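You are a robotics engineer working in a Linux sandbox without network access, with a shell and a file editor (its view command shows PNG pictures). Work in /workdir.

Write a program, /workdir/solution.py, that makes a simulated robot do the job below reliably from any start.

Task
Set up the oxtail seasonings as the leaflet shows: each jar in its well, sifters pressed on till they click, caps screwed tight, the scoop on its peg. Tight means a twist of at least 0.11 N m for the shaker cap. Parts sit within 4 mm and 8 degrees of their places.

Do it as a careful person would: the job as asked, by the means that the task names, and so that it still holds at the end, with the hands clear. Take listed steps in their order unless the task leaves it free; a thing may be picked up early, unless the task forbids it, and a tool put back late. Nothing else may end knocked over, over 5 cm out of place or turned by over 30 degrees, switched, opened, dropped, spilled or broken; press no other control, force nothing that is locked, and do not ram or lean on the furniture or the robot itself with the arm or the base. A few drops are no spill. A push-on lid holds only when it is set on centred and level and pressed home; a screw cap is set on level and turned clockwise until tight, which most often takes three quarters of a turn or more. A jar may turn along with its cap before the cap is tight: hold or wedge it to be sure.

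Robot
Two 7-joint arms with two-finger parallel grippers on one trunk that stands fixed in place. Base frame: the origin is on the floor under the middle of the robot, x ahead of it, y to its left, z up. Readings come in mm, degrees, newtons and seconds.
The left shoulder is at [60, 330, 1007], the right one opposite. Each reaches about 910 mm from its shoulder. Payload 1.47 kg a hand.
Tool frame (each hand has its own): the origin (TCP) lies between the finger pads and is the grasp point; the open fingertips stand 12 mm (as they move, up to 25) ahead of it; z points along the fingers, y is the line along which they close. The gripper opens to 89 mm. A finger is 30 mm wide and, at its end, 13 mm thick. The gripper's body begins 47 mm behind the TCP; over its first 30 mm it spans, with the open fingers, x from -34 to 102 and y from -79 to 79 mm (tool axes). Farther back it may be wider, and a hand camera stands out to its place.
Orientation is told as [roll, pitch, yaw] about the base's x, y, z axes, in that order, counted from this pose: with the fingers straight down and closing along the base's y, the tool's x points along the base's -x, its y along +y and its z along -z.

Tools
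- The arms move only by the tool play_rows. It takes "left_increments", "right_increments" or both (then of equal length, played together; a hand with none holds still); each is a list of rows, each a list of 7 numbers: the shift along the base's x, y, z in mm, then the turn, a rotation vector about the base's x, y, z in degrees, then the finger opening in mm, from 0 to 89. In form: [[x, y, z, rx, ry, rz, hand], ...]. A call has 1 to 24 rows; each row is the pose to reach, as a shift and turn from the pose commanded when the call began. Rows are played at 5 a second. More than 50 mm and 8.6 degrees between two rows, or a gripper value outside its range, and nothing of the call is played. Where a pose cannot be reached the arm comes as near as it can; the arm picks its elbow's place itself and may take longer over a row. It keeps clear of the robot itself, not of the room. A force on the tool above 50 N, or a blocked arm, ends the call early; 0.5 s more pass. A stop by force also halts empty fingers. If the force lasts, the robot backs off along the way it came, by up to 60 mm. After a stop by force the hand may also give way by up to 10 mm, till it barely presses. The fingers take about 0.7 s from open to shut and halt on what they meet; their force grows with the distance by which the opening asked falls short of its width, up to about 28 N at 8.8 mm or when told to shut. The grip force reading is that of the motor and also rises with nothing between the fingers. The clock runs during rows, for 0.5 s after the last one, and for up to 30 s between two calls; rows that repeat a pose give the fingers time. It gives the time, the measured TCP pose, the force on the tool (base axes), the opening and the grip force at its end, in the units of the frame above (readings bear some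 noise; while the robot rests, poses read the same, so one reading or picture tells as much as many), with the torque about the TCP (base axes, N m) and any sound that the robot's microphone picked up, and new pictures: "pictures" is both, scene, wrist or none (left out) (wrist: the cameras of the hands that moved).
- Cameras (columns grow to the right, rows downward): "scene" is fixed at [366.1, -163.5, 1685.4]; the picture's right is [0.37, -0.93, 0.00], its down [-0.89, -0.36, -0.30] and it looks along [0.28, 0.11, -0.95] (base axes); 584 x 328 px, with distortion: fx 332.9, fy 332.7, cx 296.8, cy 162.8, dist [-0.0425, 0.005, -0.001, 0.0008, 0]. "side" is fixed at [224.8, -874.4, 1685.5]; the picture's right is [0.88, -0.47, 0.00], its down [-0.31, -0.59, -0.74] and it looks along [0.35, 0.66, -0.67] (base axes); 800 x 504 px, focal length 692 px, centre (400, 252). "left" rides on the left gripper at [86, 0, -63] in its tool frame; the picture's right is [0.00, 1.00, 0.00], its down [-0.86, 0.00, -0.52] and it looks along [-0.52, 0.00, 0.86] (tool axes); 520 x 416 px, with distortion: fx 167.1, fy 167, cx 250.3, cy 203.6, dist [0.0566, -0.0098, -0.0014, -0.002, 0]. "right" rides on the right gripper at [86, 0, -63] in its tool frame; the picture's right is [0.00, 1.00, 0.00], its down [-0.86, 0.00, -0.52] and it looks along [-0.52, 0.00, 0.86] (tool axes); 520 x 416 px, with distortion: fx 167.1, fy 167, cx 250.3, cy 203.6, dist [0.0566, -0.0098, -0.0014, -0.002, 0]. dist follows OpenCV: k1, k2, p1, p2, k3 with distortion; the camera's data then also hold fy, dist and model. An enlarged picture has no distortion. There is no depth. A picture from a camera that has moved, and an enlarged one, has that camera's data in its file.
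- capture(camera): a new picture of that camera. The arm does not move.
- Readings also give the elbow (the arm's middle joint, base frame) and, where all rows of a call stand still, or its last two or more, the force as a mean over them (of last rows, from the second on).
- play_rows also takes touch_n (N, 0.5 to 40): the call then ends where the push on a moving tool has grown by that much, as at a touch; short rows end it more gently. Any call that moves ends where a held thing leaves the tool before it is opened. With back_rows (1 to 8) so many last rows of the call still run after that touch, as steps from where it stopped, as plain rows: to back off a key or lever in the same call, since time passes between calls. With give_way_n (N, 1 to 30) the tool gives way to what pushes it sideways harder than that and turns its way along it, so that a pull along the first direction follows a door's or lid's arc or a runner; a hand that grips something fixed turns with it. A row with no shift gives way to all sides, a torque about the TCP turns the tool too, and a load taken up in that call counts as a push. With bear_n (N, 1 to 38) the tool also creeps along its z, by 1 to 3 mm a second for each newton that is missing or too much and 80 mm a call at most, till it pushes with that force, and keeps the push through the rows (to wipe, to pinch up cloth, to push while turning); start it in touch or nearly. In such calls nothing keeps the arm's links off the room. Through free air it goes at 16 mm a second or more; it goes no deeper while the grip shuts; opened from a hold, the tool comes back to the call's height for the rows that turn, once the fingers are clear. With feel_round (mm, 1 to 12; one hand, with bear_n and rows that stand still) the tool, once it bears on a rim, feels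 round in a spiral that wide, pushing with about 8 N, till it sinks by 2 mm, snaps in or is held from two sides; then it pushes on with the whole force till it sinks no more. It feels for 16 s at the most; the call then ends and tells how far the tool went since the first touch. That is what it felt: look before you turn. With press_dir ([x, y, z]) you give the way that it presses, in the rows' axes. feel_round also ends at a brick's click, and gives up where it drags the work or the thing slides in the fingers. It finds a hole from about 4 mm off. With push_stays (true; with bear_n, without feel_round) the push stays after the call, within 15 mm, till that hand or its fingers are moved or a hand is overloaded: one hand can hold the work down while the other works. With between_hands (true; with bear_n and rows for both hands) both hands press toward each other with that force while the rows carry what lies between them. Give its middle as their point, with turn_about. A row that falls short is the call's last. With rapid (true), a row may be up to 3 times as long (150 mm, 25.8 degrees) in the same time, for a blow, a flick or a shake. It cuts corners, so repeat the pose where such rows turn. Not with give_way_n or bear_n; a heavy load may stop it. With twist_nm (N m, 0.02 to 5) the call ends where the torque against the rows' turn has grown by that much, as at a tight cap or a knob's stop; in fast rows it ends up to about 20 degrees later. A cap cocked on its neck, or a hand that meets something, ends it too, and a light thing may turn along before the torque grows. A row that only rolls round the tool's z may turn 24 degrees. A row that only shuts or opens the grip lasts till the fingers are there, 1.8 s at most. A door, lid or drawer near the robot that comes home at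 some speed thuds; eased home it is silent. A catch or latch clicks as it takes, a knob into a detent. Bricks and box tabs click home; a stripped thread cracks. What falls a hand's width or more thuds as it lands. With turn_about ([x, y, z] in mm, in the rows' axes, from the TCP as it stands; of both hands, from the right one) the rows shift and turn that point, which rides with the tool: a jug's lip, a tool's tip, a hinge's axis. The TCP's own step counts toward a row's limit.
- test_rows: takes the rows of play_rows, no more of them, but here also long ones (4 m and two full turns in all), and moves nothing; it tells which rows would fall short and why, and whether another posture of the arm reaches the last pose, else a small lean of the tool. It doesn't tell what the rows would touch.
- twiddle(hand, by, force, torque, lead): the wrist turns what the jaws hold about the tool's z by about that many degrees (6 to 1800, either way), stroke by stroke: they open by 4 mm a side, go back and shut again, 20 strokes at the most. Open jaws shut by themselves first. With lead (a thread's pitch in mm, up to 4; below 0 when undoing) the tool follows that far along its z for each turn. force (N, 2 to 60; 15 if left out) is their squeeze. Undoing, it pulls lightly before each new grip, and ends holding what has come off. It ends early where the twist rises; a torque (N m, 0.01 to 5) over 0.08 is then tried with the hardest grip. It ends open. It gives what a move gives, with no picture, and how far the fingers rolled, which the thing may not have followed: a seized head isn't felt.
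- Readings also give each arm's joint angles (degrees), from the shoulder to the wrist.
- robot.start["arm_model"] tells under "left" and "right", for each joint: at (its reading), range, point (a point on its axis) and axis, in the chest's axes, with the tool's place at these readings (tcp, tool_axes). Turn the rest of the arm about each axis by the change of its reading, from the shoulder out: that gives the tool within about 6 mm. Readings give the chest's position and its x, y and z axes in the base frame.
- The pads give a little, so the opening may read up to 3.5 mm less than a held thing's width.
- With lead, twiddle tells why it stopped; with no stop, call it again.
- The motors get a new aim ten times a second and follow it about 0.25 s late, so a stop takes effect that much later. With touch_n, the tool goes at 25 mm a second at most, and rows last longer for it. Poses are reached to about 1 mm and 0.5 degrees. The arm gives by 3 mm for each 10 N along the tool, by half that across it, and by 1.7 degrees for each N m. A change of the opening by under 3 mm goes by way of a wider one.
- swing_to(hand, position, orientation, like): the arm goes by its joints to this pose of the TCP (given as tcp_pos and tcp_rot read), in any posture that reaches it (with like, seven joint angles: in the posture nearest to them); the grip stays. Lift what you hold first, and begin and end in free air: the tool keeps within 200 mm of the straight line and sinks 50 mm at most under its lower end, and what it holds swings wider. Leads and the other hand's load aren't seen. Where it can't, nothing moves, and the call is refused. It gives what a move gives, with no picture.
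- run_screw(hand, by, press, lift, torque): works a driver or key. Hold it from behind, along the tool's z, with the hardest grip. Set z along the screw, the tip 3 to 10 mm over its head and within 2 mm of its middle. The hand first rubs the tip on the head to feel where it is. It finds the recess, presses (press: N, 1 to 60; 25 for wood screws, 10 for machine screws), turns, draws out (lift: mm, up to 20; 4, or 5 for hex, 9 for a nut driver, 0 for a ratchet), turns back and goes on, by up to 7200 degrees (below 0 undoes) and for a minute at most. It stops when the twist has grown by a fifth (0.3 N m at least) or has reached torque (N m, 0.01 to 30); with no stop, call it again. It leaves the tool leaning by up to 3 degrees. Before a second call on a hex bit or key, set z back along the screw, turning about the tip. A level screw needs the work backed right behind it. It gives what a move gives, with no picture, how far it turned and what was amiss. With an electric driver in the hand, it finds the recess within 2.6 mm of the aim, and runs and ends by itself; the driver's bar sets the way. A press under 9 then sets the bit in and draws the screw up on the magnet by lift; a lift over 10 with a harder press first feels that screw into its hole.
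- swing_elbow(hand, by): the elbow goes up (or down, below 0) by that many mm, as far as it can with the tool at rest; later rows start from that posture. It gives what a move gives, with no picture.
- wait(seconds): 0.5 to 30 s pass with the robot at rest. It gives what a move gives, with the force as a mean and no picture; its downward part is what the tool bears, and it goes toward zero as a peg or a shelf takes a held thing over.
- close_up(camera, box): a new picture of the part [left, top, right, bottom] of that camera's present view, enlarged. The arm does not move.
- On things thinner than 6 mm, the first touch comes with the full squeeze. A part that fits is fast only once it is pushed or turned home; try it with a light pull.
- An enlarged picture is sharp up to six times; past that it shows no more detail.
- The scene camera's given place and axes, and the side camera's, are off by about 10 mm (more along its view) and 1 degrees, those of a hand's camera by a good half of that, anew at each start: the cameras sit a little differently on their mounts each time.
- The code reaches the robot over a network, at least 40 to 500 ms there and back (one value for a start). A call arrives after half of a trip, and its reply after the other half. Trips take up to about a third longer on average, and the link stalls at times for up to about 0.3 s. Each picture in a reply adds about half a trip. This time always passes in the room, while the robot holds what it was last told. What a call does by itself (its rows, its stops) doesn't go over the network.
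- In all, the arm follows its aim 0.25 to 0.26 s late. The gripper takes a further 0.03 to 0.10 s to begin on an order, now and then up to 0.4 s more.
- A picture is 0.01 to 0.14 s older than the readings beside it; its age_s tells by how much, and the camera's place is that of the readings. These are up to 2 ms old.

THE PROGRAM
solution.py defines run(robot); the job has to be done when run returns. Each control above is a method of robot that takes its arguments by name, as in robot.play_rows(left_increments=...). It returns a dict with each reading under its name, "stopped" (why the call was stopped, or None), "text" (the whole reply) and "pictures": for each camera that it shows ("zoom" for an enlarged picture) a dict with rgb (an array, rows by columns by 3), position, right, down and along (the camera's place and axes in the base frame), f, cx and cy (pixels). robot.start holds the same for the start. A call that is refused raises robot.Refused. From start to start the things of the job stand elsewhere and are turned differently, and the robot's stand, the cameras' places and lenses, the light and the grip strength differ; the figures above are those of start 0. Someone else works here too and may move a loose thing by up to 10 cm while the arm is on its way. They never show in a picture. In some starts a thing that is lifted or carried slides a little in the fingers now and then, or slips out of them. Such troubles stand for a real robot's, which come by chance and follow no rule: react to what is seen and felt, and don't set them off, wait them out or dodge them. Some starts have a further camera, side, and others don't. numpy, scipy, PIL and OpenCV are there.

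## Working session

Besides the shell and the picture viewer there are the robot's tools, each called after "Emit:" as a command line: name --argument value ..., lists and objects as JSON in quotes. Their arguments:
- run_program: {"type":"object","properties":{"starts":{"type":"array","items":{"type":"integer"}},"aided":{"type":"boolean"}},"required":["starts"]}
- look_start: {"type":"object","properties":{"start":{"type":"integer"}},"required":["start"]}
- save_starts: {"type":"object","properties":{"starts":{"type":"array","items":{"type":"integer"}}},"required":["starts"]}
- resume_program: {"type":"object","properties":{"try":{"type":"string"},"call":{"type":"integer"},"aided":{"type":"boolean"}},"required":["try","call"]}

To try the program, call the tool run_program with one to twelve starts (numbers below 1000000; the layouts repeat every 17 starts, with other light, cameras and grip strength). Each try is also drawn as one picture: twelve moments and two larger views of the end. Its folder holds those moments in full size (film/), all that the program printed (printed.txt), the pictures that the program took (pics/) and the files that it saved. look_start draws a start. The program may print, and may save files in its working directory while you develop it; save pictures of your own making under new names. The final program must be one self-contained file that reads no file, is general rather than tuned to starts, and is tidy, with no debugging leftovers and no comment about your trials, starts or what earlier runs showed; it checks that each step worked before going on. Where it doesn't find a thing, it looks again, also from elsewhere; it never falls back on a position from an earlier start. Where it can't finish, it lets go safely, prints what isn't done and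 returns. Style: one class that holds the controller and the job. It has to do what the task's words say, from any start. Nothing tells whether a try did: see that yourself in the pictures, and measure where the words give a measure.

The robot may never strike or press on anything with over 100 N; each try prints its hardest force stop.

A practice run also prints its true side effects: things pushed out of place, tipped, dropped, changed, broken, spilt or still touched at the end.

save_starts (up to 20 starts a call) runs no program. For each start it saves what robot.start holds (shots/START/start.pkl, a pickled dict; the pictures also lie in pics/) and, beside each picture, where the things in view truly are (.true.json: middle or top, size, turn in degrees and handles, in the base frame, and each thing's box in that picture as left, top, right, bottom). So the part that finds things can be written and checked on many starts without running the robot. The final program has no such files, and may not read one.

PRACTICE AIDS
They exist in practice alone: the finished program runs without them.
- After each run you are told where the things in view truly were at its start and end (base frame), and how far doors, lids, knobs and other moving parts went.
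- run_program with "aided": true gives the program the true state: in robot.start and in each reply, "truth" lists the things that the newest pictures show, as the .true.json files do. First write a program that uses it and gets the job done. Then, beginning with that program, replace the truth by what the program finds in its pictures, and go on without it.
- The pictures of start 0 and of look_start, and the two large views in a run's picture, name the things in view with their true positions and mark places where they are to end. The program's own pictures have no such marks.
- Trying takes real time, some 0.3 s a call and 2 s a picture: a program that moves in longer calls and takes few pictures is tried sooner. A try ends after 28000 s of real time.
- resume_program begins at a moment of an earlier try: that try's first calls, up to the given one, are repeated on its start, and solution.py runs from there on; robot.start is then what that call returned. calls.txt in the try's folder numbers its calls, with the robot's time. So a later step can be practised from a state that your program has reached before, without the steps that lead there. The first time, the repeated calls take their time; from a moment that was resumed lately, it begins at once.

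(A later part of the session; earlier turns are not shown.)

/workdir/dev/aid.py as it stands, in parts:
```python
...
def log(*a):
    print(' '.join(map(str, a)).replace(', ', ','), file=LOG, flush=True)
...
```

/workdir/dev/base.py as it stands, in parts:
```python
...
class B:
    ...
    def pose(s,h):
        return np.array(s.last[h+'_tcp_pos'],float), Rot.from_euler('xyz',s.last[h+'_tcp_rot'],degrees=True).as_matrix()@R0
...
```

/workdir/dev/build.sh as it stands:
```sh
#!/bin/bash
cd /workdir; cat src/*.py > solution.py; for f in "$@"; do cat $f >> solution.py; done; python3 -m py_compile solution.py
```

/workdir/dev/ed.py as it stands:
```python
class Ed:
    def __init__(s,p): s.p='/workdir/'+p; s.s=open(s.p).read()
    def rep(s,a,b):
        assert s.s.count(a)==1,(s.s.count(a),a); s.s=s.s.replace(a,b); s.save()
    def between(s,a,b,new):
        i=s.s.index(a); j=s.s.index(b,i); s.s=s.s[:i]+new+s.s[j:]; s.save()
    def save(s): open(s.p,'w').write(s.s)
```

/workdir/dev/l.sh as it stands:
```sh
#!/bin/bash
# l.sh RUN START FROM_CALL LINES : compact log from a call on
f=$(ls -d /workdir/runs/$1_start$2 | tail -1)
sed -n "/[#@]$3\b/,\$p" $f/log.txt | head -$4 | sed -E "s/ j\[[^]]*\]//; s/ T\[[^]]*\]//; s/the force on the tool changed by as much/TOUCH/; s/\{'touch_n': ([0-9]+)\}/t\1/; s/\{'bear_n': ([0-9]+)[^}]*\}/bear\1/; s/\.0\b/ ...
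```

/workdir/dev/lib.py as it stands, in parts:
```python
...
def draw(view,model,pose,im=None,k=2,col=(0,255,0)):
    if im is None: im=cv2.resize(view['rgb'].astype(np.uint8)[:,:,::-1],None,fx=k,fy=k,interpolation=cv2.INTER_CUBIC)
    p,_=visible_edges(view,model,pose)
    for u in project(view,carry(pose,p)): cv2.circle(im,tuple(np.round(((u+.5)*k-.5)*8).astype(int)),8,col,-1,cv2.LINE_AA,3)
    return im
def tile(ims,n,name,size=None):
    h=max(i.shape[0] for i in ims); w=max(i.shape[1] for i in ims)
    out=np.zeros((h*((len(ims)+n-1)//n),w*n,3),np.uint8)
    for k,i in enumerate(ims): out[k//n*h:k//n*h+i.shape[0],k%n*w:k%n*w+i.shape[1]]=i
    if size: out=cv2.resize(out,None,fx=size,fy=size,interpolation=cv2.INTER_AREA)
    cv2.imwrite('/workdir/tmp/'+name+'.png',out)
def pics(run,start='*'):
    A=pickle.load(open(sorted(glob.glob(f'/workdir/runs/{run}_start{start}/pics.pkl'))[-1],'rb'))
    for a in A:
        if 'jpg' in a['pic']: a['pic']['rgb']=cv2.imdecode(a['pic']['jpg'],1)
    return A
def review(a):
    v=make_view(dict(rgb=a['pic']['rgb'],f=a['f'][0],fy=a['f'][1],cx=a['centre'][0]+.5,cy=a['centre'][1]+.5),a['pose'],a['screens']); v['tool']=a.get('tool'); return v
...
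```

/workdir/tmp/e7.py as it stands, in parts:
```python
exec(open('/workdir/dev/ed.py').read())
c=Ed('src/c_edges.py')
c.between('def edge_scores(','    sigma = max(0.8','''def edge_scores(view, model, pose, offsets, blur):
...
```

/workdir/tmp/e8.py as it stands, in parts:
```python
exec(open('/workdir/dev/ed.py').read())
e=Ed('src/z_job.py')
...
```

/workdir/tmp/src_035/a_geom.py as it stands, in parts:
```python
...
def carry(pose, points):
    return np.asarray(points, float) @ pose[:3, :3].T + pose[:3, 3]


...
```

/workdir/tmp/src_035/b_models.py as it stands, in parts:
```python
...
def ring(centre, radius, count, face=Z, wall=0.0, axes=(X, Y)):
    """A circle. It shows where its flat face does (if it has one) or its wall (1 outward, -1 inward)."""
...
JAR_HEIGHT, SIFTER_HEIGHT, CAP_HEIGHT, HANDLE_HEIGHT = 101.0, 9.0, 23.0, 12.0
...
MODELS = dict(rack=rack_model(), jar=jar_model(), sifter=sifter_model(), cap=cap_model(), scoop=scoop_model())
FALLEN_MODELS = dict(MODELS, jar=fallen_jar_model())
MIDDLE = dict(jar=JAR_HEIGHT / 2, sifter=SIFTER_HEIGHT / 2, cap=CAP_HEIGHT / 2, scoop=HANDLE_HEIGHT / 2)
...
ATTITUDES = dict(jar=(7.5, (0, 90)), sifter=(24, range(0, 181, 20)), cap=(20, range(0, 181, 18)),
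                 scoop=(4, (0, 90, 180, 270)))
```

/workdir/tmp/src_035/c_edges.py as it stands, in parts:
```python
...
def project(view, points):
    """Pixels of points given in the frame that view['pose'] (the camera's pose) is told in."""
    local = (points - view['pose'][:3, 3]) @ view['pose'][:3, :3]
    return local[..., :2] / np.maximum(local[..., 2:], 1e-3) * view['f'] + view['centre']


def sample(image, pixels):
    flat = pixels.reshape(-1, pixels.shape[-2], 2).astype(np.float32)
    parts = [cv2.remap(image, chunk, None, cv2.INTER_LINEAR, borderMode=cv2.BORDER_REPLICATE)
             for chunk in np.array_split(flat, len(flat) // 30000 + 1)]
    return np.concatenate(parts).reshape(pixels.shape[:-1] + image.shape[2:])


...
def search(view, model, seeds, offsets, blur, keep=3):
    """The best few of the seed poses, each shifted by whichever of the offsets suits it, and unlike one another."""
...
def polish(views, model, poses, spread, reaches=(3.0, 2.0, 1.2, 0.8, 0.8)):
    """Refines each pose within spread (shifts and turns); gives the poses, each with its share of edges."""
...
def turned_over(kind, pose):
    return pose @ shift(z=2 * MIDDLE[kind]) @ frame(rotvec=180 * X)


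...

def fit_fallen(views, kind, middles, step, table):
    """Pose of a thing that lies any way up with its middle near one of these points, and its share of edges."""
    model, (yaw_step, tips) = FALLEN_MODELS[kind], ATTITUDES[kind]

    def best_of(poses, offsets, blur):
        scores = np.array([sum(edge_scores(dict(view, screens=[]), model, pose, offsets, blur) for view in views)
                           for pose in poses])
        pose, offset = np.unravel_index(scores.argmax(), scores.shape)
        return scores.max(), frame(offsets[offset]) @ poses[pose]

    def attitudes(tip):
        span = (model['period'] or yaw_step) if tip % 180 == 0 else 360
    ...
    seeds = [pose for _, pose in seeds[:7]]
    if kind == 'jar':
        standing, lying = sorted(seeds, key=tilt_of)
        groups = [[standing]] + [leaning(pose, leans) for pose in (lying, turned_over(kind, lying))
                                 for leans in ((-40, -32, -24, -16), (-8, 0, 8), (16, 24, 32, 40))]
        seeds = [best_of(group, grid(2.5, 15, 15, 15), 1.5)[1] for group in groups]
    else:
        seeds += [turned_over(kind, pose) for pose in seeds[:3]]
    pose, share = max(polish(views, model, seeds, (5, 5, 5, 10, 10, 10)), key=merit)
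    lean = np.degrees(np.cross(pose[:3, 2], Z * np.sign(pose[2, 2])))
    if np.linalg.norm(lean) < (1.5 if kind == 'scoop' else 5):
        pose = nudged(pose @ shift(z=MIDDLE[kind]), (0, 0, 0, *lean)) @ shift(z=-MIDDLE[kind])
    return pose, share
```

Emit:
run_program --starts '[148,149,150,151,152,153,154,155,156,157,158,159]'

```text
start 148: the program ran to its end; ended at 1230 s after 505 calls; force stops 0; side effects: none; picture: runs/037_start148/film.png
truly, at the start (base frame, mm): square curry jar middle [625.0, 83.0, 790.0], turned 75.0 degrees; square allspice jar middle [542.0, 18.0, 790.0], turned -15.0 degrees; measuring scoop middle [665.0, 186.0, 749.0], turned 22.0 degrees; sifter middle [606.0, -303.0, 744.0], turned -80.0 degrees; shaker cap middle [607.0, -150.0, 751.0], turned -139.0 degrees; sifter middle [661.0, -383.0, 744.0], turned -148.0 degrees; shaker cap middle [620.0, -226.0, 751.0], turned 6.0 degrees
truly, at the end (base frame, mm): square curry jar middle [721.0, 4.0, 798.0], turned 179.0 degrees; square allspice jar middle [721.0, -84.0, 798.0], turned 88.0 degrees; measuring scoop middle [653.0, -42.0, 757.0], turned -89.0 degrees; sifter middle [721.0, -84.0, 847.0], turned -166.0 degrees; shaker cap middle [721.0, 4.0, 843.0], turned -44.0 degrees; sifter middle [721.0, 4.0, 847.0], turned -45.0 degrees; shaker cap middle [721.0, -84.0, 843.0], turned -55.0 degrees; large curried oxtail piece middle [587.0, -524.0, 761.0], turned 131.0 degrees; small curried oxtail piece middle [583.0, -598.0, 761.0], turned -70.0 degrees; pepper sauce pot middle [595.0, 590.0, 756.0], turned -90.0 degrees; large curried oxtail piece middle [587.0, -675.0, 761.0], turned 64.0 degrees; butcher tray middle [620.0, -600.0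, 747.0], turned -90.0 degrees; large curried oxtail piece middle [654.0, -525.0, 761.0], turned -70.0 degrees
All steps are done.

start 149: the program ran to its end; ended at 682 s after 314 calls; force stops 0; side effects: none; picture: runs/037_start149/film.png
truly, at the start (base frame, mm): square curry jar middle [561.0, 114.0, 790.0], turned -103.0 degrees; square allspice jar middle [735.0, 298.0, 790.0], turned 27.0 degrees; measuring scoop middle [758.0, 170.0, 749.0], turned 109.0 degrees; sifter middle [604.0, -116.0, 744.0], turned -23.0 degrees; shaker cap middle [621.0, -234.0, 751.0], turned -84.0 degrees; sifter middle [762.0, -133.0, 744.0], turned 137.0 degrees; shaker cap middle [687.0, -188.0, 751.0], turned -86.0 degrees; pepper sauce pot middle [595.0, 690.0, 756.0], turned -90.0 degrees; large curried oxtail piece middle [586.0, -424.0, 761.0], turned 131.0 degrees; large curried oxtail piece middle [654.0, -425.0, 761.0], turned -70.0 degrees
truly, at the end (base frame, mm): square curry jar middle [721.0, 104.0, 798.0], turned -2.0 degrees; square allspice jar middle [721.0, 16.0, 798.0], turned 89.0 degrees; measuring scoop middle [653.0, 60.0, 757.0], turned -90.0 degrees; sifter middle [721.0, 104.0, 847.0], turned 79.0 degrees; shaker cap middle [721.0, 104.0, 843.0], turned 124.0 degrees; sifter middle [721.0, 16.0, 847.0], turned 179.0 degrees; shaker cap middle [721.0, 16.0, 843.0], turned -178.0 degrees; small curried oxtail piece middle [583.0, -498.0, 761.0], turned -70.0 degrees; large curried oxtail piece middle [586.0, -424.0, 761.0], turned 131.0 degrees; large curried oxtail piece middle [587.0, -575.0, 761.0], turned 64.0 degrees; butcher tray middle [620.0, -500.0, 747.0], turned -90.0 degrees; large curried oxtail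 piece middle [654.0, -500.0, 761.0], turned -3.0 degrees; pepper sauce pot middle [595.0, 690.0, 756.0], turned -90.0 degrees
All steps are done.

start 150: the program ran to its end; ended at 719 s after 356 calls; force stops 0; side effects: none; picture: runs/037_start150/film.png
truly, at the start (base frame, mm): square curry jar middle [555.0, 190.0, 790.0], turned -158.0 degrees; square allspice jar middle [816.0, 335.0, 790.0], turned -133.0 degrees; measuring scoop middle [712.0, 238.0, 749.0], turned -171.0 degrees; sifter middle [569.0, 60.0, 744.0], turned 45.0 degrees; shaker cap middle [771.0, -247.0, 751.0], turned 107.0 degrees; sifter middle [829.0, -2.0, 744.0], turned -7.0 degrees; shaker cap middle [642.0, -114.0, 751.0], turned 32.0 degrees; pepper sauce pot middle [595.0, 690.0, 756.0], turned -90.0 degrees; large curried oxtail piece middle [586.0, -424.0, 761.0], turned 131.0 degrees; large curried oxtail piece middle [654.0, -425.0, 761.0], turned -70.0 degrees
truly, at the end (base frame, mm): square curry jar middle [721.0, 104.0, 798.0], turned -91.0 degrees; square allspice jar middle [721.0, 16.0, 798.0], turned 179.0 degrees; measuring scoop middle [653.0, 60.0, 757.0], turned -89.0 degrees; sifter middle [721.0, 16.0, 847.0], turned 103.0 degrees; shaker cap middle [721.0, 104.0, 843.0], turned 16.0 degrees; sifter middle [721.0, 104.0, 847.0], turned -9.0 degrees; shaker cap middle [721.0, 16.0, 843.0], turned -106.0 degrees; small curried oxtail piece middle [583.0, -498.0, 761.0], turned -70.0 degrees; large curried oxtail piece middle [587.0, -575.0, 761.0], turned 64.0 degrees; large curried oxtail piece middle [586.0, -424.0, 761.0], turned 131.0 degrees; butcher tray middle [620.0, -500.0, 747.0], turned -90.0 degrees; large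 curried oxtail piece middle [654.0, -500.0, 761.0], turned -3.0 degrees; pepper sauce pot middle [595.0, 690.0, 756.0], turned -90.0 degrees
All steps are done.

start 151: the program ran to its end; ended at 644 s after 308 calls; force stops 0; side effects: none; picture: runs/037_start151/film.png
truly, at the start (base frame, mm): square curry jar middle [573.0, 59.0, 790.0], turned 162.0 degrees; square allspice jar middle [632.0, 255.0, 790.0], turned 66.0 degrees; measuring scoop middle [790.0, 231.0, 749.0], turned 32.0 degrees; sifter middle [706.0, -94.0, 744.0], turned 178.0 degrees; shaker cap middle [565.0, -114.0, 751.0], turned 23.0 degrees; sifter middle [757.0, -187.0, 744.0], turned 22.0 degrees; shaker cap middle [679.0, -246.0, 751.0], turned 169.0 degrees; large curried oxtail piece middle [586.0, -424.0, 761.0], turned 131.0 degrees
truly, at the end (base frame, mm): square curry jar middle [721.0, 104.0, 798.0], turned -91.0 degrees; square allspice jar middle [721.0, 16.0, 798.0], turned 178.0 degrees; measuring scoop middle [653.0, 58.0, 757.0], turned -90.0 degrees; sifter middle [721.0, 16.0, 847.0], turned -109.0 degrees; shaker cap middle [721.0, 104.0, 843.0], turned -23.0 degrees; sifter middle [721.0, 104.0, 847.0], turned 110.0 degrees; shaker cap middle [721.0, 16.0, 843.0], turned 91.0 degrees; small curried oxtail piece middle [583.0, -498.0, 761.0], turned -70.0 degrees; large curried oxtail piece middle [587.0, -575.0, 761.0], turned 64.0 degrees; large curried oxtail piece middle [586.0, -424.0, 761.0], turned 131.0 degrees; butcher tray middle [620.0, -500.0, 747.0], turned -90.0 degrees; large curried oxtail piece middle [654.0, -500.0, 761.0], turned -3.0 degrees; pepper sauce pot middle [595.0, 690.0, 756.0], turned -90.0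 degrees
All steps are done.

start 152: the program ran to its end; ended at 682 s after 284 calls; force stops 0; side effects: none; picture: runs/037_start152/film.png
truly, at the start (base frame, mm): square curry jar middle [707.0, 247.0, 790.0], turned 66.0 degrees; square allspice jar middle [779.0, 141.0, 790.0], turned -66.0 degrees; measuring scoop middle [600.0, 112.0, 749.0], turned -130.0 degrees; sifter middle [790.0, -194.0, 744.0], turned -144.0 degrees; shaker cap middle [683.0, -270.0, 751.0], turned -173.0 degrees; sifter middle [559.0, -223.0, 744.0], turned -125.0 degrees; shaker cap middle [571.0, -135.0, 751.0], turned -114.0 degrees; small curried oxtail piece middle [583.0, -598.0, 761.0], turned -70.0 degrees; large curried oxtail piece middle [587.0, -675.0, 761.0], turned 64.0 degrees; large curried oxtail piece middle [587.0, -524.0, 761.0], turned 131.0 degrees; butcher tray middle [620.0, -600.0, 747.0], turned -90.0 degrees; large curried oxtail piece middle [654.0, -600.0, 761.0], turned -3.0 degrees; small curried oxtail piece middle [654.0, -676.0, 761.0], turned -3.0 degrees; large curried oxtail piece middle [654.0, -525.0, 761.0], turned -70.0 degrees
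truly, at the end (base frame, mm): square curry jar middle [721.0, 5.0, 798.0], turned 179.0 degrees; square allspice jar middle [721.0, -83.0, 798.0], turned -1.0 degrees; measuring scoop middle [653.0, -40.0, 757.0], turned -89.0 degrees; sifter middle [721.0, 5.0, 847.0], turned -115.0 degrees; shaker cap middle [721.0, 5.0, 843.0], turned 96.0 degrees; sifter middle [721.0, -83.0, 847.0], turned -21.0 degrees; shaker cap middle [721.0, -83.0, 843.0], turned 155.0 degrees; large curried oxtail piece middle [587.0, -524.0, 761.0], turned 131.0 degrees; small curried oxtail piece middle [583.0, -598.0, 761.0], turned -70.0 degrees; pepper sauce pot middle [595.0, 590.0, 756.0], turned -90.0 degrees; large curried oxtail piece middle [587.0, -675.0, 761.0], turned 64.0 degrees
All steps are done.

start 153: the program ran to its end; ended at 657 s after 300 calls; force stops 0; side effects: none; picture: runs/037_start153/film.png
truly, at the start (base frame, mm): square curry jar middle [563.0, -100.0, 790.0], turned 85.0 degrees; square allspice jar middle [813.0, 41.0, 790.0], turned 12.0 degrees; measuring scoop middle [736.0, 124.0, 749.0], turned 165.0 degrees; sifter middle [831.0, -115.0, 744.0], turned -103.0 degrees; shaker cap middle [689.0, -263.0, 751.0], turned -156.0 degrees; sifter middle [654.0, -339.0, 744.0], turned 106.0 degrees; shaker cap middle [571.0, -186.0, 751.0], turned 116.0 degrees
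truly, at the end (base frame, mm): square curry jar middle [721.0, 4.0, 798.0], turned 178.0 degrees; square allspice jar middle [721.0, -84.0, 798.0], turned -2.0 degrees; measuring scoop middle [653.0, -42.0, 757.0], turned -89.0 degrees; sifter middle [721.0, -84.0, 847.0], turned -134.0 degrees; shaker cap middle [721.0, 4.0, 843.0], turned 113.0 degrees; sifter middle [721.0, 4.0, 847.0], turned -151.0 degrees; shaker cap middle [721.0, -84.0, 843.0], turned 25.0 degrees; large curried oxtail piece middle [587.0, -524.0, 761.0], turned 131.0 degrees; small curried oxtail piece middle [583.0, -598.0, 761.0], turned -70.0 degrees; pepper sauce pot middle [595.0, 590.0, 756.0], turned -90.0 degrees; large curried oxtail piece middle [587.0, -675.0, 761.0], turned 64.0 degrees; butcher tray middle [620.0, -600.0, 747.0], turned -90.0 degrees; large curried oxtail piece middle [654.0, -525.0, 761.0], turned -70.0 degrees
All steps are done.

start 154: the program ran to its end; ended at 597 s after 302 calls; force stops 0; side effects: none; picture: runs/037_start154/film.png
truly, at the start (base frame, mm): square curry jar middle [576.0, 53.0, 790.0], turned 82.0 degrees; square allspice jar middle [607.0, 275.0, 790.0], turned 136.0 degrees; measuring scoop middle [802.0, -16.0, 749.0], turned -65.0 degrees; sifter middle [565.0, 165.0, 744.0], turned -21.0 degrees; shaker cap middle [612.0, -79.0, 751.0], turned -174.0 degrees; sifter middle [553.0, -156.0, 744.0], turned -39.0 degrees; shaker cap middle [699.0, 226.0, 751.0], turned -120.0 degrees
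truly, at the end (base frame, mm): square curry jar middle [721.0, 104.0, 798.0], turned 178.0 degrees; square allspice jar middle [721.0, 16.0, 798.0], turned 179.0 degrees; measuring scoop middle [653.0, 59.0, 757.0], turned -90.0 degrees; sifter middle [721.0, 16.0, 847.0], turned 68.0 degrees; shaker cap middle [721.0, 104.0, 843.0], turned 138.0 degrees; sifter middle [721.0, 104.0, 847.0], turned 97.0 degrees; shaker cap middle [721.0, 16.0, 843.0], turned 74.0 degrees; small curried oxtail piece middle [582.0, -499.0, 761.0], turned -70.0 degrees; large curried oxtail piece middle [586.0, -425.0, 761.0], turned 131.0 degrees; large curried oxtail piece middle [586.0, -575.0, 761.0], turned 64.0 degrees; butcher tray middle [620.0, -500.0, 747.0], turned -90.0 degrees; large curried oxtail piece middle [654.0, -500.0, 761.0], turned -3.0 degrees; pepper sauce pot middle [595.0, 690.0, 756.0], turned -90.0 degrees
All steps are done.

start 155: the program ran to its end; ended at 655 s after 307 calls; force stops 0; side effects: none; picture: runs/037_start155/film.png
truly, at the start (base frame, mm): square curry jar middle [638.0, 242.0, 790.0], turned -121.0 degrees; square allspice jar middle [728.0, 268.0, 790.0], turned -13.0 degrees; measuring scoop middle [570.0, 51.0, 749.0], turned -86.0 degrees; sifter middle [859.0, -173.0, 744.0], turned -180.0 degrees; shaker cap middle [697.0, -313.0, 751.0], turned 64.0 degrees; sifter middle [605.0, -255.0, 744.0], turned -84.0 degrees; shaker cap middle [571.0, -115.0, 751.0], turned 92.0 degrees; pepper sauce pot middle [595.0, 690.0, 756.0], turned -90.0 degrees; large curried oxtail piece middle [586.0, -424.0, 761.0], turned 131.0 degrees
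truly, at the end (base frame, mm): square curry jar middle [721.0, 104.0, 798.0], turned -91.0 degrees; square allspice jar middle [721.0, 17.0, 798.0], turned 89.0 degrees; measuring scoop middle [653.0, 60.0, 757.0], turned -90.0 degrees; sifter middle [721.0, 17.0, 847.0], turned 178.0 degrees; shaker cap middle [721.0, 104.0, 843.0], turned -25.0 degrees; sifter middle [721.0, 104.0, 847.0], turned 35.0 degrees; shaker cap middle [721.0, 17.0, 843.0], turned 16.0 degrees; small curried oxtail piece middle [583.0, -498.0, 761.0], turned -70.0 degrees; large curried oxtail piece middle [586.0, -424.0, 761.0], turned 131.0 degrees; large curried oxtail piece middle [587.0, -575.0, 761.0], turned 64.0 degrees; butcher tray middle [620.0, -500.0, 747.0], turned -90.0 degrees; large curried oxtail piece middle [654.0, -500.0, 761.0], turned -3.0 degrees
All steps are done.

start 156: the program ran to its end; ended at 585 s after 291 calls; force stops 0; side effects: none; picture: runs/037_start156/film.png
truly, at the start (base frame, mm): square curry jar middle [552.0, 228.0, 790.0], turned 135.0 degrees; square allspice jar middle [687.0, 418.0, 790.0], turned 152.0 degrees; measuring scoop middle [657.0, -22.0, 749.0], turned 128.0 degrees; sifter middle [740.0, -150.0, 744.0], turned 142.0 degrees; shaker cap middle [551.0, -10.0, 751.0], turned 32.0 degrees; sifter middle [610.0, -216.0, 744.0], turned -56.0 degrees; shaker cap middle [798.0, -22.0, 751.0], turned 99.0 degrees; large curried oxtail piece middle [586.0, -324.0, 761.0], turned 131.0 degrees; large curried oxtail piece middle [654.0, -325.0, 761.0], turned -70.0 degrees; small curried oxtail piece middle [583.0, -398.0, 761.0], turned -70.0 degrees; butcher tray middle [620.0, -400.0, 747.0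], turned -90.0 degrees; large curried oxtail piece middle [654.0, -400.0, 761.0], turned -3.0 degrees
truly, at the end (base frame, mm): square curry jar middle [721.0, 204.0, 798.0], turned 88.0 degrees; square allspice jar middle [721.0, 116.0, 798.0], turned 89.0 degrees; measuring scoop middle [653.0, 158.0, 757.0], turned -89.0 degrees; sifter middle [721.0, 116.0, 847.0], turned -145.0 degrees; shaker cap middle [721.0, 204.0, 843.0], turned -104.0 degrees; sifter middle [721.0, 204.0, 847.0], turned -104.0 degrees; shaker cap middle [721.0, 116.0, 843.0], turned -67.0 degrees; large curried oxtail piece middle [587.0, -475.0, 761.0], turned 64.0 degrees; small curried oxtail piece middle [583.0, -398.0, 761.0], turned -70.0 degrees; large curried oxtail piece middle [586.0, -324.0, 761.0], turned 131.0 degrees; butcher tray middle [620.0, -400.0, 747.0], turned -90.0 degrees; small curried oxtail piece middle [654.0, -476.0, 761.0], turned -3.0 degrees
All steps are done.

start 157: the program ran to its end; ended at 640 s after 311 calls; force stops 0; side effects: none; picture: runs/037_start157/film.png
truly, at the start (base frame, mm): square curry jar middle [575.0, 50.0, 790.0], turned -106.0 degrees; square allspice jar middle [613.0, 331.0, 790.0], turned -137.0 degrees; measuring scoop middle [716.0, 354.0, 749.0], turned 79.0 degrees; sifter middle [622.0, -30.0, 744.0], turned 30.0 degrees; shaker cap middle [718.0, -124.0, 751.0], turned 89.0 degrees; sifter middle [717.0, -39.0, 744.0], turned 171.0 degrees; shaker cap middle [653.0, -139.0, 751.0], turned 179.0 degrees; large curried oxtail piece middle [586.0, -374.0, 761.0], turned 131.0 degrees; large curried oxtail piece middle [654.0, -375.0, 761.0], turned -70.0 degrees; small curried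 oxtail piece middle [583.0, -448.0, 761.0], turned -70.0 degrees; pepper sauce pot middle [595.0, 740.0, 756.0], turned -90.0 degrees
truly, at the end (base frame, mm): square curry jar middle [721.0, 154.0, 798.0], turned -91.0 degrees; square allspice jar middle [721.0, 66.0, 798.0], turned 179.0 degrees; measuring scoop middle [653.0, 109.0, 757.0], turned -89.0 degrees; sifter middle [721.0, 154.0, 847.0], turned -6.0 degrees; shaker cap middle [721.0, 154.0, 843.0], turned -167.0 degrees; sifter middle [721.0, 66.0, 847.0], turned 144.0 degrees; shaker cap middle [721.0, 66.0, 843.0], turned -17.0 degrees; large curried oxtail piece middle [587.0, -525.0, 761.0], turned 64.0 degrees; small curried oxtail piece middle [583.0, -448.0, 761.0], turned -70.0 degrees; large curried oxtail piece middle [586.0, -374.0, 761.0], turned 131.0 degrees; butcher tray middle [620.0, -450.0, 747.0], turned -90.0 degrees
All steps are done.

start 158: the program ran to its end; ended at 659 s after 313 calls; force stops 0; side effects: none; picture: runs/037_start158/film.png
truly, at the start (base frame, mm): square curry jar middle [578.0, 267.0, 790.0], turned 60.0 degrees; square allspice jar middle [826.0, 186.0, 790.0], turned 25.0 degrees; measuring scoop middle [710.0, -76.0, 749.0], turned 93.0 degrees; sifter middle [752.0, 237.0, 744.0], turned 104.0 degrees; shaker cap middle [560.0, 141.0, 751.0], turned -161.0 degrees; sifter middle [831.0, -59.0, 744.0], turned -4.0 degrees; shaker cap middle [607.0, -147.0, 751.0], turned 150.0 degrees; large curried oxtail piece middle [586.0, -374.0, 761.0], turned 131.0 degrees; large curried oxtail piece middle [654.0, -375.0, 761.0], turned -70.0 degrees; small curried oxtail piece middle [583.0, -448.0, 761.0], turned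 -70.0 degrees; butcher tray middle [620.0, -450.0, 747.0], turned -90.0 degrees; large curried oxtail piece middle [654.0, -450.0, 761.0], turned -3.0 degrees
truly, at the end (base frame, mm): square curry jar middle [721.0, 154.0, 798.0], turned -2.0 degrees; square allspice jar middle [721.0, 66.0, 798.0], turned -91.0 degrees; measuring scoop middle [654.0, 110.0, 757.0], turned -90.0 degrees; sifter middle [721.0, 154.0, 847.0], turned 88.0 degrees; shaker cap middle [721.0, 154.0, 843.0], turned 62.0 degrees; sifter middle [721.0, 66.0, 847.0], turned -35.0 degrees; shaker cap middle [721.0, 66.0, 843.0], turned -17.0 degrees; large curried oxtail piece middle [587.0, -525.0, 761.0], turned 64.0 degrees; small curried oxtail piece middle [583.0, -448.0, 761.0], turned -70.0 degrees; large curried oxtail piece middle [586.0, -374.0, 761.0], turned 131.0 degrees; butcher tray middle [620.0, -450.0, 747.0], turned -90.0 degrees; small curried oxtail piece middle [654.0, -526.0, 761.0], turned -3.0 degrees
All steps are done.

start 159: the program ran to its end; ended at 680 s after 327 calls; force stops 0; side effects: none; picture: runs/037_start159/film.png
truly, at the start (base frame, mm): square curry jar middle [581.0, 219.0, 790.0], turned 47.0 degrees; square allspice jar middle [695.0, 183.0, 790.0], turned 84.0 degrees; measuring scoop middle [563.0, -21.0, 749.0], turned -71.0 degrees; sifter middle [838.0, -49.0, 744.0], turned 9.0 degrees; shaker cap middle [729.0, -322.0, 751.0], turned -120.0 degrees; sifter middle [557.0, -194.0, 744.0], turned 80.0 degrees; shaker cap middle [717.0, -221.0, 751.0], turned 17.0 degrees; large curried oxtail piece middle [586.0, -474.0, 761.0], turned 131.0 degrees; large curried oxtail piece middle [654.0, -475.0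, 761.0], turned -70.0 degrees
truly, at the end (base frame, mm): square curry jar middle [721.0, 54.0, 798.0], turned 89.0 degrees; square allspice jar middle [721.0, -34.0, 798.0], turned 178.0 degrees; measuring scoop middle [654.0, 10.0, 757.0], turned -90.0 degrees; sifter middle [721.0, 54.0, 847.0], turned -8.0 degrees; shaker cap middle [721.0, 54.0, 843.0], turned 164.0 degrees; sifter middle [721.0, -34.0, 847.0], turned 167.0 degrees; shaker cap middle [721.0, -34.0, 843.0], turned -75.0 degrees; large curried oxtail piece middle [586.0, -474.0, 761.0], turned 131.0 degrees; small curried oxtail piece middle [583.0, -548.0, 761.0], turned -70.0 degrees; large curried oxtail piece middle [587.0, -625.0, 761.0], turned 64.0 degrees; pepper sauce pot middle [595.0, 640.0, 756.0], turned -90.0 degrees; butcher tray middle [620.0, -550.0, 747.0], turned -90.0 degrees; large curried oxtail piece middle [654.0, -475.0, 761.0], turned -70.0 degrees
All steps are done.
```

```bash
cd /workdir; cp -r src tmp/src_037; python3 dev/sum.py 037 | cut -c1-520
```

```text
== 148 All steps are done.
  [second sifter allspice@128] <grasp False; <take False; >survey
  [second sifter@156] >put_aside; >hand_over right @167; >set_down; >feel_in; <seat_sifter False; >feel_in; <seat_sifter False; >feel_in; <seat_sifter False; >feel_in; <seat_sifter False; >feel_in; <seat_sifter False; >feel_in; <seat_sifter False; >set_down; <seat False; >survey
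  [second sifter@297] >put_aside; >hand_over left @312; >set_down
== 149 All steps are done.
  [scoop@262] >put_aside; >set_down
== 150 All steps are done.
  [first sifter@56] >put_aside; >set_down
  [first sifter curry@125] <grasp False; <take False; >survey
== 151 All steps are done.
  [green allspice@202] p43 right green 0.04 REJ; <take False; >survey
== 152 All steps are done.

== 153 All steps are done.
  [allspice@55] <take False; p24 held 0.77 [3.8,0.9,7.7] 7; >feel_in
  [scoop@266] p50 held 0.96 [3.9,-0.3,2.9] 3
== 154 All steps are done.
  [scoop@52] >put_aside; >set_down
== 155 All steps are done.
  [red curry@151] p38 right red 0.12 REJ; <take False; >survey
== 156 All steps are done.

== 157 All steps are done.
  [second sifter curry@95] <grasp False; <take False; >survey
  [red curry@177] p51 held 0.93 [-0.7,-0.8,-1.5] 4
== 158 All steps are done.
  [second sifter allspice@118] p35 held 0.92 [-0.9,0.5,-1.1] 4; >feel_in
  [scoop@259] >put_aside; >set_down
== 159 All steps are done.
  [first sifter@55] >put_aside; >set_down
  [curry@76] p27 held 0.76 [4.9,0.6,-0.5] 1
  [allspice@100] p31 held 0.73 [6.7,0.3,-2.8] 1; >feel_in
```

```bash
cd /workdir; dev/l.sh 037 148 128 44 | cut -c1-190; echo ......; grep -n "fallen\|>survey\|>put_aside\|>hand_over\|>set_down\|examine\|held\|>seat " runs/037_start148/log.txt | sed -n '/@156/,$p' | head -50 | cut -c1-150
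```

```text
>press_on first sifter @128
>put second sifter allspice @128
>take second sifter right [75,-5,-0] [2.1,0,26.6] @128
  . 284s #130 r n22  at[607.7,-299.8,881.9] a[75,-5,0] e[-0.6,-0.1,0.7,0.2] F[0.3,-0.3,-0.3] w54.1 
  p33 examine right second sifter 1.00 moved [-0.7,1.5,0]  
  . 289s #132 r n7 t4 at[608,-297.5,813.8] a[75,-5,0] e[0.3,0.5,-0.4,0.2] F[0.3,-0.1,-0.2] w54.1 
  p34 examine right second sifter 1.00 moved [-0.3,0.6,0]  
>grasp second sifter right [2,0,27] [606,-303,740] @133
  . 292s #134 r n4 t4 at[607.4,-299.4,786] a[75,-5,0] e[0.7,0.4,-0.3,0.2] F[0.4,0,0] w54.1 
  . 294s #135 r n4 t4 at[605.6,-301.3,770.6] a[75,-5,0] e[-0.7,-0.2,-0.2,0.3] F[-0.1,0,-0.3] w54.1 
  . 295s #136 r n3 t4 at[607,-301.4,766.4] a[75,-5,0] e[0.8,0.1,0.1,0.2] F[0.2,0.1,-0.1] w54.1 
  . 297s #137 r n3  at[607,-301.5,766.4] a[75,-5,0] e[0.5,-0.1,0,0.1] F[0.1,-0.1,-0.2] w0.1 
  . 299s #138 r n3  at[607,-301.4,766.4] a[75,-5,0] e[0.5,0,0,0.1] F[-0.1,-0.1,0] w54.6 
  . 301s #139 r n6  at[608.5,-295.9,826.2] a[75,-5,0] e[0.6,0.5,0.1,0.1] F[-0.4,0,0.1] w54.6 
<grasp False
<take False
>survey @139
  . 306s #141 r n20  at[501.2,-371.7,1060.2] a[158,-3,0] e[-1,-0.6,0.2,0.3] F[0.2,0.7,0.6] w54.6 
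  . 311s #142 r n20  at[349.8,-479.4,1059.8] a[-83,-1,0] e[-0.6,-0.9,-0.2,0.4] F[0.6,0.2,0.9] w54.6 
  . 313s #143 r n6  at[320.2,-500.1,1060.5] a[-60,0,0] e[0.2,-0.1,0.5,0.2] F[-0.2,-0.3,-0.2] w54.6 
  p36 examine scene red 0.91 moved [0.6,1.1,0]  
  p37 examine scene green 0.86 moved [2.1,0.5,0]  
  p38 examine scene scoop 0.97 moved [-2.1,0.1,0]  
>inspect second sifter . . @147
  . 323s #149 r n16  at[635.8,-394.8,924.8] a[-75,0,0] e[-0.7,-1.8,1.1,0.2] F[0.4,0,-0.4] w88.6 
  . 329s #152 r n19  at[598.3,-391.2,918] a[-165,-10,0] e[0.1,1.5,-1.6,0.3] F[0,-0.2,-0.3] w88.6 
  . 334s #155 r n19  at[631.2,-373.4,923.7] a[105,0,0] e[-0.2,0.3,0,0.3] F[0.1,0.2,0.1] w88.6 
  p41 fallen sifter 0.86 [639.4,-389.5,744.4] tilt 180 
>put_aside second sifter @156
>take second sifter right [-90,0,0] [0,0,-16.4] @156
  . 344s #158 r n20  at[637.4,-385.4,924] a[-137,0,0] e[0.3,-0.5,0.3,0.2] F[0.8,-0.4,-1] w53.7 
  . 348s #159 r n12  at[639.7,-390.1,880.2] a[-90,0,0] e[0.2,-0.5,-0.1,0.1] F[-0.1,0.1,-0.1] w53.7 
  p42 examine right second sifter 0.84 moved [0,0,0]  
  . 352s #161 r n7 t4 at[639.1,-388.9,812.5] a[-90,0,0] e[-0.4,0.7,-0.8,0.1] F[0.3,0.4,0.2] w53.7 
  p43 examine right second sifter 0.76 moved [0.2,0,0]  
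>grasp second sifter right [0,0,-16] [640,-390,749] @162
  . 356s #163 r n4 t4 at[639.9,-389.6,785.2] a[-90,0,0] e[0.2,0,-0.1,0.3] F[0,0.1,-0.2] w53.7 
  . 358s #164 r n4 t4 at[639.4,-389.9,771.1] a[-90,0,0] e[-0.3,-0.3,1.3,0.2] F[-0.1,-0.2,0.3] w53.7 
  . 359s #165 r n3 t4 at[640.4,-390,765.9] a[-90,0,0] e[0.7,-0.4,0.6,0.2] F[0,0,-0.1] w53.7 
  . 361s #166 r n3  at[640.6,-389.4,765.9] a[-90,0,0] e[0.6,0.4,0.4,0.4] F[-0.3,-0.1,0.2] w38 
  . 363s #167 r n5  at[639.6,-389.5,790.4] a[-90,0,0] e[-0.4,0.3,-0.1,0.4] F[0,-0.1,0.2] w38 
>hand_over right @167
  meetings 378 [([0,1,0],[0,-1,0],129,219)]
  . 374s #169 r n17  at[583.8,-142,950.4] a[-135,0,0] e[-1.3,-0.4,0.4,0.4] F[-0.1,0.2,0.2] w38 
......
147:>put_aside second sifter @156
151:  p42 examine right second sifter 0.84 moved [0.0,0.0,0.0]  
153:  p43 examine right second sifter 0.76 moved [0.2,0.0,0.0]  
160:>hand_over right @167
177:>set_down left @185
181:  p45 held True 0.65 [0.3,-1.3,-0.6] 0 prior  now 
189:  p46 examine left second sifter 0.91 moved [-0.9,-0.1,0.0]  
196:  p47 examine right second sifter 0.91 moved [-0.2,0.0,0.0]  
198:  p48 examine right second sifter 0.91 moved [-0.7,-0.1,0.0]  
205:>seat right [721,-84,842] @211
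208:  p49 held True 0.84 [-0.2,0.7,-0.8] 0 prior  now 
221:  p50 held True 0.77 [-0.6,0.0,0.3] 1 prior  now 
234:  p51 held True 0.74 [-0.1,0.0,0.0] 0 prior  now 
247:  p52 held True 0.86 [0.8,0.1,-2.1] 2 prior  now 
260:  p53 held True 0.86 [0.0,0.0,-0.1] 0 prior  now 
273:  p54 held True 0.86 [0.2,0.0,-0.4] 1 prior  now 
284:>set_down right @271
287:  p55 held True 0.83 [0.0,-0.1,-0.3] 0 prior  now 
295:  p56 examine right second sifter 0.92 moved [-0.4,0.9,0.0]  
297:>survey @281
300:  p58 examine scene red 0.91 moved [0.6,-1.9,0.0]  
301:  p59 examine scene green 0.85 moved [2.1,0.6,0.0]  
302:  p60 examine scene scoop 0.97 moved [-2.1,0.1,0.0]  
307:  p63 fallen sifter 0.96 [560.3,-39.1,744.0] tilt 180 
308:>put_aside second sifter @297
315:  p64 examine left second sifter 1.00 moved [-0.3,0.5,0.0]  
317:  p65 examine left second sifter 0.99 moved [0.2,0.1,0.0]  
324:>hand_over left @312
342:>set_down right @331
346:  p67 held True 0.99 [0.9,0.7,-2.9] 0 prior  now 
354:  p68 examine right second sifter 1.00 moved [0.2,0.3,0.0]  
357:  p69 examine right second sifter 1.00 moved [0.4,-0.5,0.0]  
359:  p70 examine right second sifter 1.00 moved [-0.6,0.5,0.0]  
366:>seat right [721,-84,842] @352
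369:  p71 held True 0.97 [0.3,0.6,-0.8] 0 prior  now 
378:  p72 examine right second sifter 0.99 moved [0.3,-1.0,0.0]  
383:  p73 examine right red 0.82 moved [0.3,0.6,0.0]  
385:  p74 examine right red 0.81 moved [0.2,-0.1,0.0]  
392:>seat right [721,4,835] @372
395:  p75 held True 0.84 [1.5,0.6,-0.5] 0 prior  now 
407:  p76 examine right red 0.77 moved [0.6,0.2,0.0]  
438:  p77 examine right red 0.96 moved [0.0,-0.4,0.5]  
444:  p78 examine right green 0.92 moved [-0.5,1.0,0.0]  
446:  p79 examine right green 0.92 moved [-0.3,0.3,0.0]  
453:>seat right [721,-84,835] @427
457:  p80 held True 0.85 [0.2,0.6,-0.5] 1 prior  now 
469:  p81 examine right green 0.87 moved [0.0,-0.7,0.0]  
502:  p82 examine right green 0.96 moved [0.6,-0.1,0.5]  
510:  p83 examine left scoop 0.86 moved [0.9,-0.2,0.0]  
512:  p84 examine left scoop 0.89 moved [0.0,0.1,0.0]  
```

```bash
cd /workdir; cat dev/ev_inspect.py; python3 - <<'EOF'
exec(open('/workdir/dev/lib.py').read())
A=pics('037','148'); ims=[]
for ids in ((39,40,41),(61,62,63)):
    for i in ids:
        v=review(A[i]); pose=A[ids[-1]]['fit']
        c=project(v,pose[:3,3]); im=draw(v,MODELS['sifter'],pose,k=3)
        raw=cv2.resize(v['rgb'].astype(np.uint8)[:,:,::-1],None,fx=3,fy=3,interpolation=cv2.INTER_CUBIC)
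        x,y=(c*3).astype(int); s=np.s_[max(y-190,0):y+190,max(x-190,0):x+190]
        ims+= [raw[s],im[s]]
tile(ims,6,'a',0.7)
EOF
```

```text
"""ev_inspect.py RUN START KIND : replays the logged inspections offline"""
exec(open('/workdir/dev/lib.py').read()); load_job()
import re,time
from multiprocessing import Pool
fit_fallen=_fallen
def one(c):
    global fit_fallen
    run,st,call,p,old=c
    j,a=state(run,st,'inspect',call); A=pics(run,st); V=[review(A[i]) for i in (p-2,p-1,p)]; it=iter(V); got=[]
    j.look=lambda *x: next(it); j.travel=lambda *x: True; j.call_up=lambda *x: None
    def spy(*x): got.append(_fallen(*x)); return got[0]
    fit_fallen=spy; t=time.time(); out=j.inspect(*a); pose,share=got[0]; k=KINDS[a[0]]
    return f"{st} p{p} {a[0]} old {old} -> {share:.2f} {carry(pose,MIDDLE[k]*Z).round(1)} tilt {tilt_of(pose):.0f} axis {heading(pose[:3,2]):.0f} hue {[int(has_hue(v,a[0].split()[-1],pose)) for v in V]} {'OK' if out is not None else 'no'} {time.time()-t:.0f}s"
C=[]
for spec in sys.argv[2:]:
    run,st,n=spec.split(':'); L=open(glob.glob(f'/workdir/runs/{run}_start{st}/log.txt')[0]).read()
    C+=[(run,st,int(m[1]),int(m[2]),m[4]) for m in re.finditer(r'>inspect .* @(\d+)\n(?:  [.!].*\n)*  p(\d+) fallen (\w+) (.*?) *\n',L) if m[3]==sys.argv[1]][:int(n)]
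for r in Pool(2).imap(one,C): print(r,flush=True)
```

View /workdir/tmp/a.png

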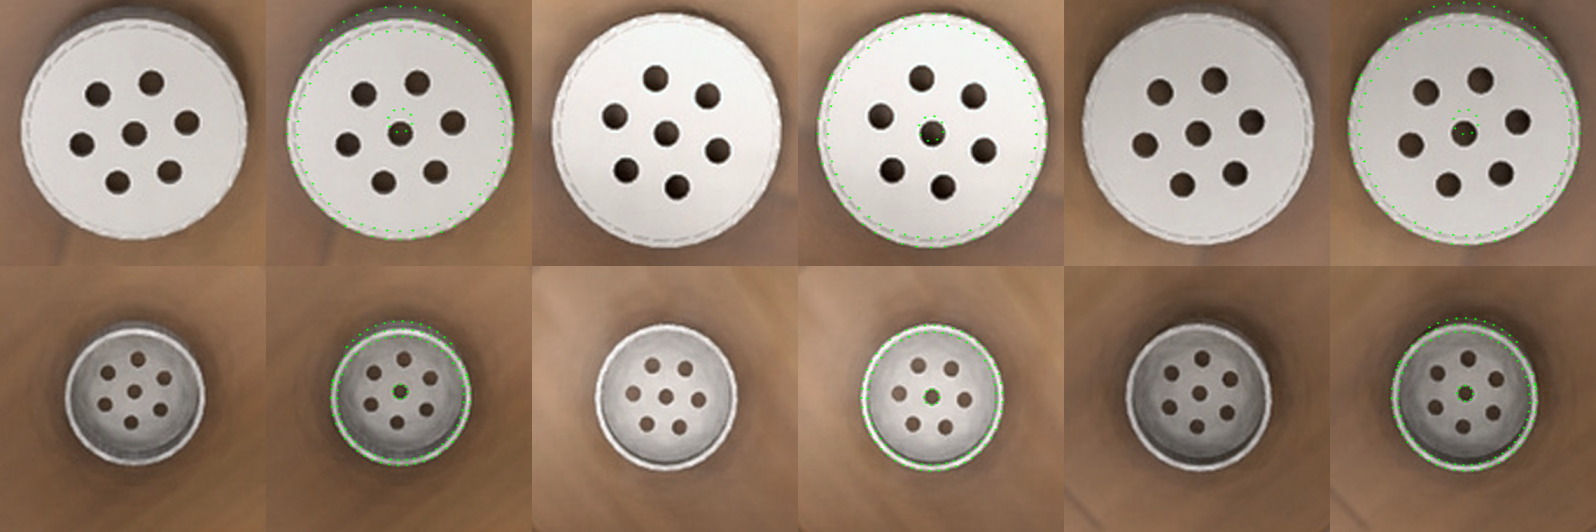

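```bash
cd /workdir; cat > tmp/t.py <<'EOF'
exec(open('/workdir/dev/lib.py').read())
import re
out=[];ims=[]
for f in sorted(glob.glob('/workdir/runs/0[23]*_start*/log.txt')):
    ms=[m for m in re.finditer(r'  p(\d+) fallen (sifter|cap) (\S+) \S+ tilt (\d+)',open(f).read()) if float(m[3])>0.6]
    if not ms: continue
    run,st=re.search(r'(\d+)_start(\d+)',f).groups()
    try: A=pics(run,st)
    except Exception as e: print(f,e); continue
    for m in ms[:6]:
        p=int(m[1]); kind=m[2]; pose=A[p]['fit']; V=[review(A[i]) for i in (p-2,p-1,p)]
        if abs(pose[2,2])<0.7: continue
        rim={'sifter':18.2,'cap':21.2}[kind]
        centre=(2*MIDDLE[kind] if pose[2,2]>0 else 0)*Z
        o,i=(np.median([sample(v['smooth'],project(v,carry(pose,ring(centre,r,24)[:,0]))).mean(-1) for v in V]) for r in (rim,rim-3))
        out.append((kind,round(i/o,2),int(m[4]),m[3],run,st,p))
for o in sorted(out): print(*o)
EOF
python3 tmp/t.py
```

```text
/workdir/runs/030_start1/log.txt list index out of range
/workdir/runs/030_start2/log.txt list index out of range
/workdir/runs/030_start3/log.txt list index out of range
/workdir/runs/030_start4/log.txt list index out of range
/workdir/runs/030_start5/log.txt list index out of range
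/workdir/runs/030_start6/log.txt list index out of range
sifter 0.7 180 0.96 037 148 63
sifter 1.01 0 0.96 033 136 37
sifter 1.02 0 0.93 035 140 42
sifter 1.02 0 0.95 037 150 41
sifter 1.02 0 0.99 035 140 39
sifter 1.03 0 0.96 037 150 44
sifter 1.03 0 0.98 033 136 40
sifter 1.04 0 0.93 031 116 60
sifter 1.04 0 0.98 031 116 45
sifter 1.04 180 0.86 037 148 41
sifter 1.05 0 0.96 037 157 37
sifter 1.05 0 0.99 031 116 57
sifter 1.05 0 0.99 037 157 40
sifter 1.06 0 0.95 031 116 48
```

```bash
cd /workdir; cat > tmp/e9.py <<'EOF'
exec(open('/workdir/dev/ed.py').read())
e=Ed('src/c_edges.py')
e.rep('''def fit_fallen(views''','''def shows_hollow(views, pose):
    """Whether a sifter's upper face is shaded inside its rim, as its open side is."""
    centre = SIFTER_HEIGHT * Z * (pose[2, 2] > 0)
    rim, inside = (np.median([sample(view['smooth'], project(view, carry(pose, ring(centre, radius, 24)[:, 0]))).mean(1)
                              for view in views]) for radius in (18.2, 15.2))
    return inside < 0.92 * rim


def fit_fallen(views''')
e.rep('''    pose, share = max(polish(views, model, seeds, (5, 5, 5, 10, 10, 10)), key=merit)
''','''    pose, share = max(polish(views, model, seeds, spread), key=merit)
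    if kind == 'sifter' and abs(pose[2, 2]) > 0.7 and shows_hollow(views, pose) != (pose[2, 2] < 0):
        pose, share = polish(views, model, [turned_over(kind, pose)], spread)[0]
''')
e.rep('''    model, (yaw_step, tips) = FALLEN_MODELS[kind], ATTITUDES[kind]
''','''    model, (yaw_step, tips), spread = FALLEN_MODELS[kind], ATTITUDES[kind], (5, 5, 5, 10, 10, 10)
''')
EOF
python3 tmp/e9.py; timeout 300 python3 dev/ev_inspect.py sifter 037:148:3 037:150:2 037:157:2; cat dev/drop2.py
```

```text
148 p41 second sifter old 0.86 [639.4,-389.5,744.4] tilt 180 -> 0.98 [ 639.4 -389.5  744.1] tilt 0 axis 110 hue [1, 1, 1] OK 5s
148 p63 second sifter old 0.96 [560.3,-39.1,744.0] tilt 180 -> 0.96 [560.3 -39.1 744. ] tilt 180 axis -78 hue [1, 1, 1] OK 6s
150 p41 first sifter old 0.95 [573.6,-104.3,744.2] tilt 0 -> 0.96 [ 573.6 -104.3  744.2] tilt 0 axis -127 hue [1, 1, 1] OK 4s
150 p44 second sifter old 0.96 [569.5,60.0,743.9] tilt 0 -> 0.96 [569.5  60.  743.8] tilt 0 axis 132 hue [1, 1, 1] OK 4s
157 p37 first sifter old 0.96 [717.0,-39.7,744.2] tilt 0 -> 0.97 [717.  -39.7 744.2] tilt 0 axis -143 hue [1, 1, 1] OK 4s
157 p40 second sifter old 0.99 [592.6,-98.2,744.3] tilt 0 -> 0.99 [592.6 -98.2 744.3] tilt 0 axis -155 hue [1, 1, 1] OK 3s


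import random
class Drop(Aid):
    """Practice only: opens the fingers once per chosen thing on its way, then lets the real program recover."""
    chosen = None
    def hover(self, hand, place, height):
        if self.chosen is None:
            random.seed(int(abs(self.things['rack'][1, 3]) * 1000) + SEED)
            self.chosen = set(random.sample(POOL, COUNT))
            log('CHOSEN', self.chosen)
        key = KINDS[self.held]
        if key in self.chosen and height > 8 and (key != 'jar' or True):
            self.chosen.discard(key)
            goal = within_reach(self.shoulder[hand], self.holding_at(shift(z=height + 22) @ place))
            path = self.open_route(hand, goal)
            high = [k for k, p in enumerate(path or []) if (p @ self.in_hand)[2, 3] > self.table + HIGH]
            if high:
                k = random.choice(high); first = max(0, k - 4)
                if first and not self.follow(hand, path[:first]): return self.still_holds(hand) and False
                rows = self.rows(hand, (path + path[-1:] * 4)[first:k + 3])
                for i, row in enumerate(rows[hand + '_increments']):
                    if first + i >= k - 1: row[6] = self.held_width() + 14
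                self.now = self.robot.play_rows(**rows); self.aim[hand] = self.tool(hand)
                log('DROP', self.held, 'from', np.round(carry(inverse(self.things['rack']), (path[k] @ self.in_hand)[:3, 3])).tolist())
                self.opening[hand] = self.held_width() + 14
                self.slide(hand, shift(z=30) @ self.aim[hand], trust=1.0)
                self.set_fingers(hand, 0)
                return self.still_holds(hand) and False
        return super().hover(hand, place, height)
SEED, POOL, COUNT, HIGH = 0, ['sifter', 'cap', 'scoop'], 2, 50
def run(robot):
    try: Drop(Spy(robot)).run()
    finally: save()
```

```bash
cd /workdir; sed -i "s/^SEED, POOL, COUNT, HIGH = .*/SEED, POOL, COUNT, HIGH = 1, ['jar', 'sifter', 'cap', 'scoop'], 3, 30/" dev/drop2.py; dev/build.sh dev/aid.py dev/drop2.py
```

```text
(no output)
```

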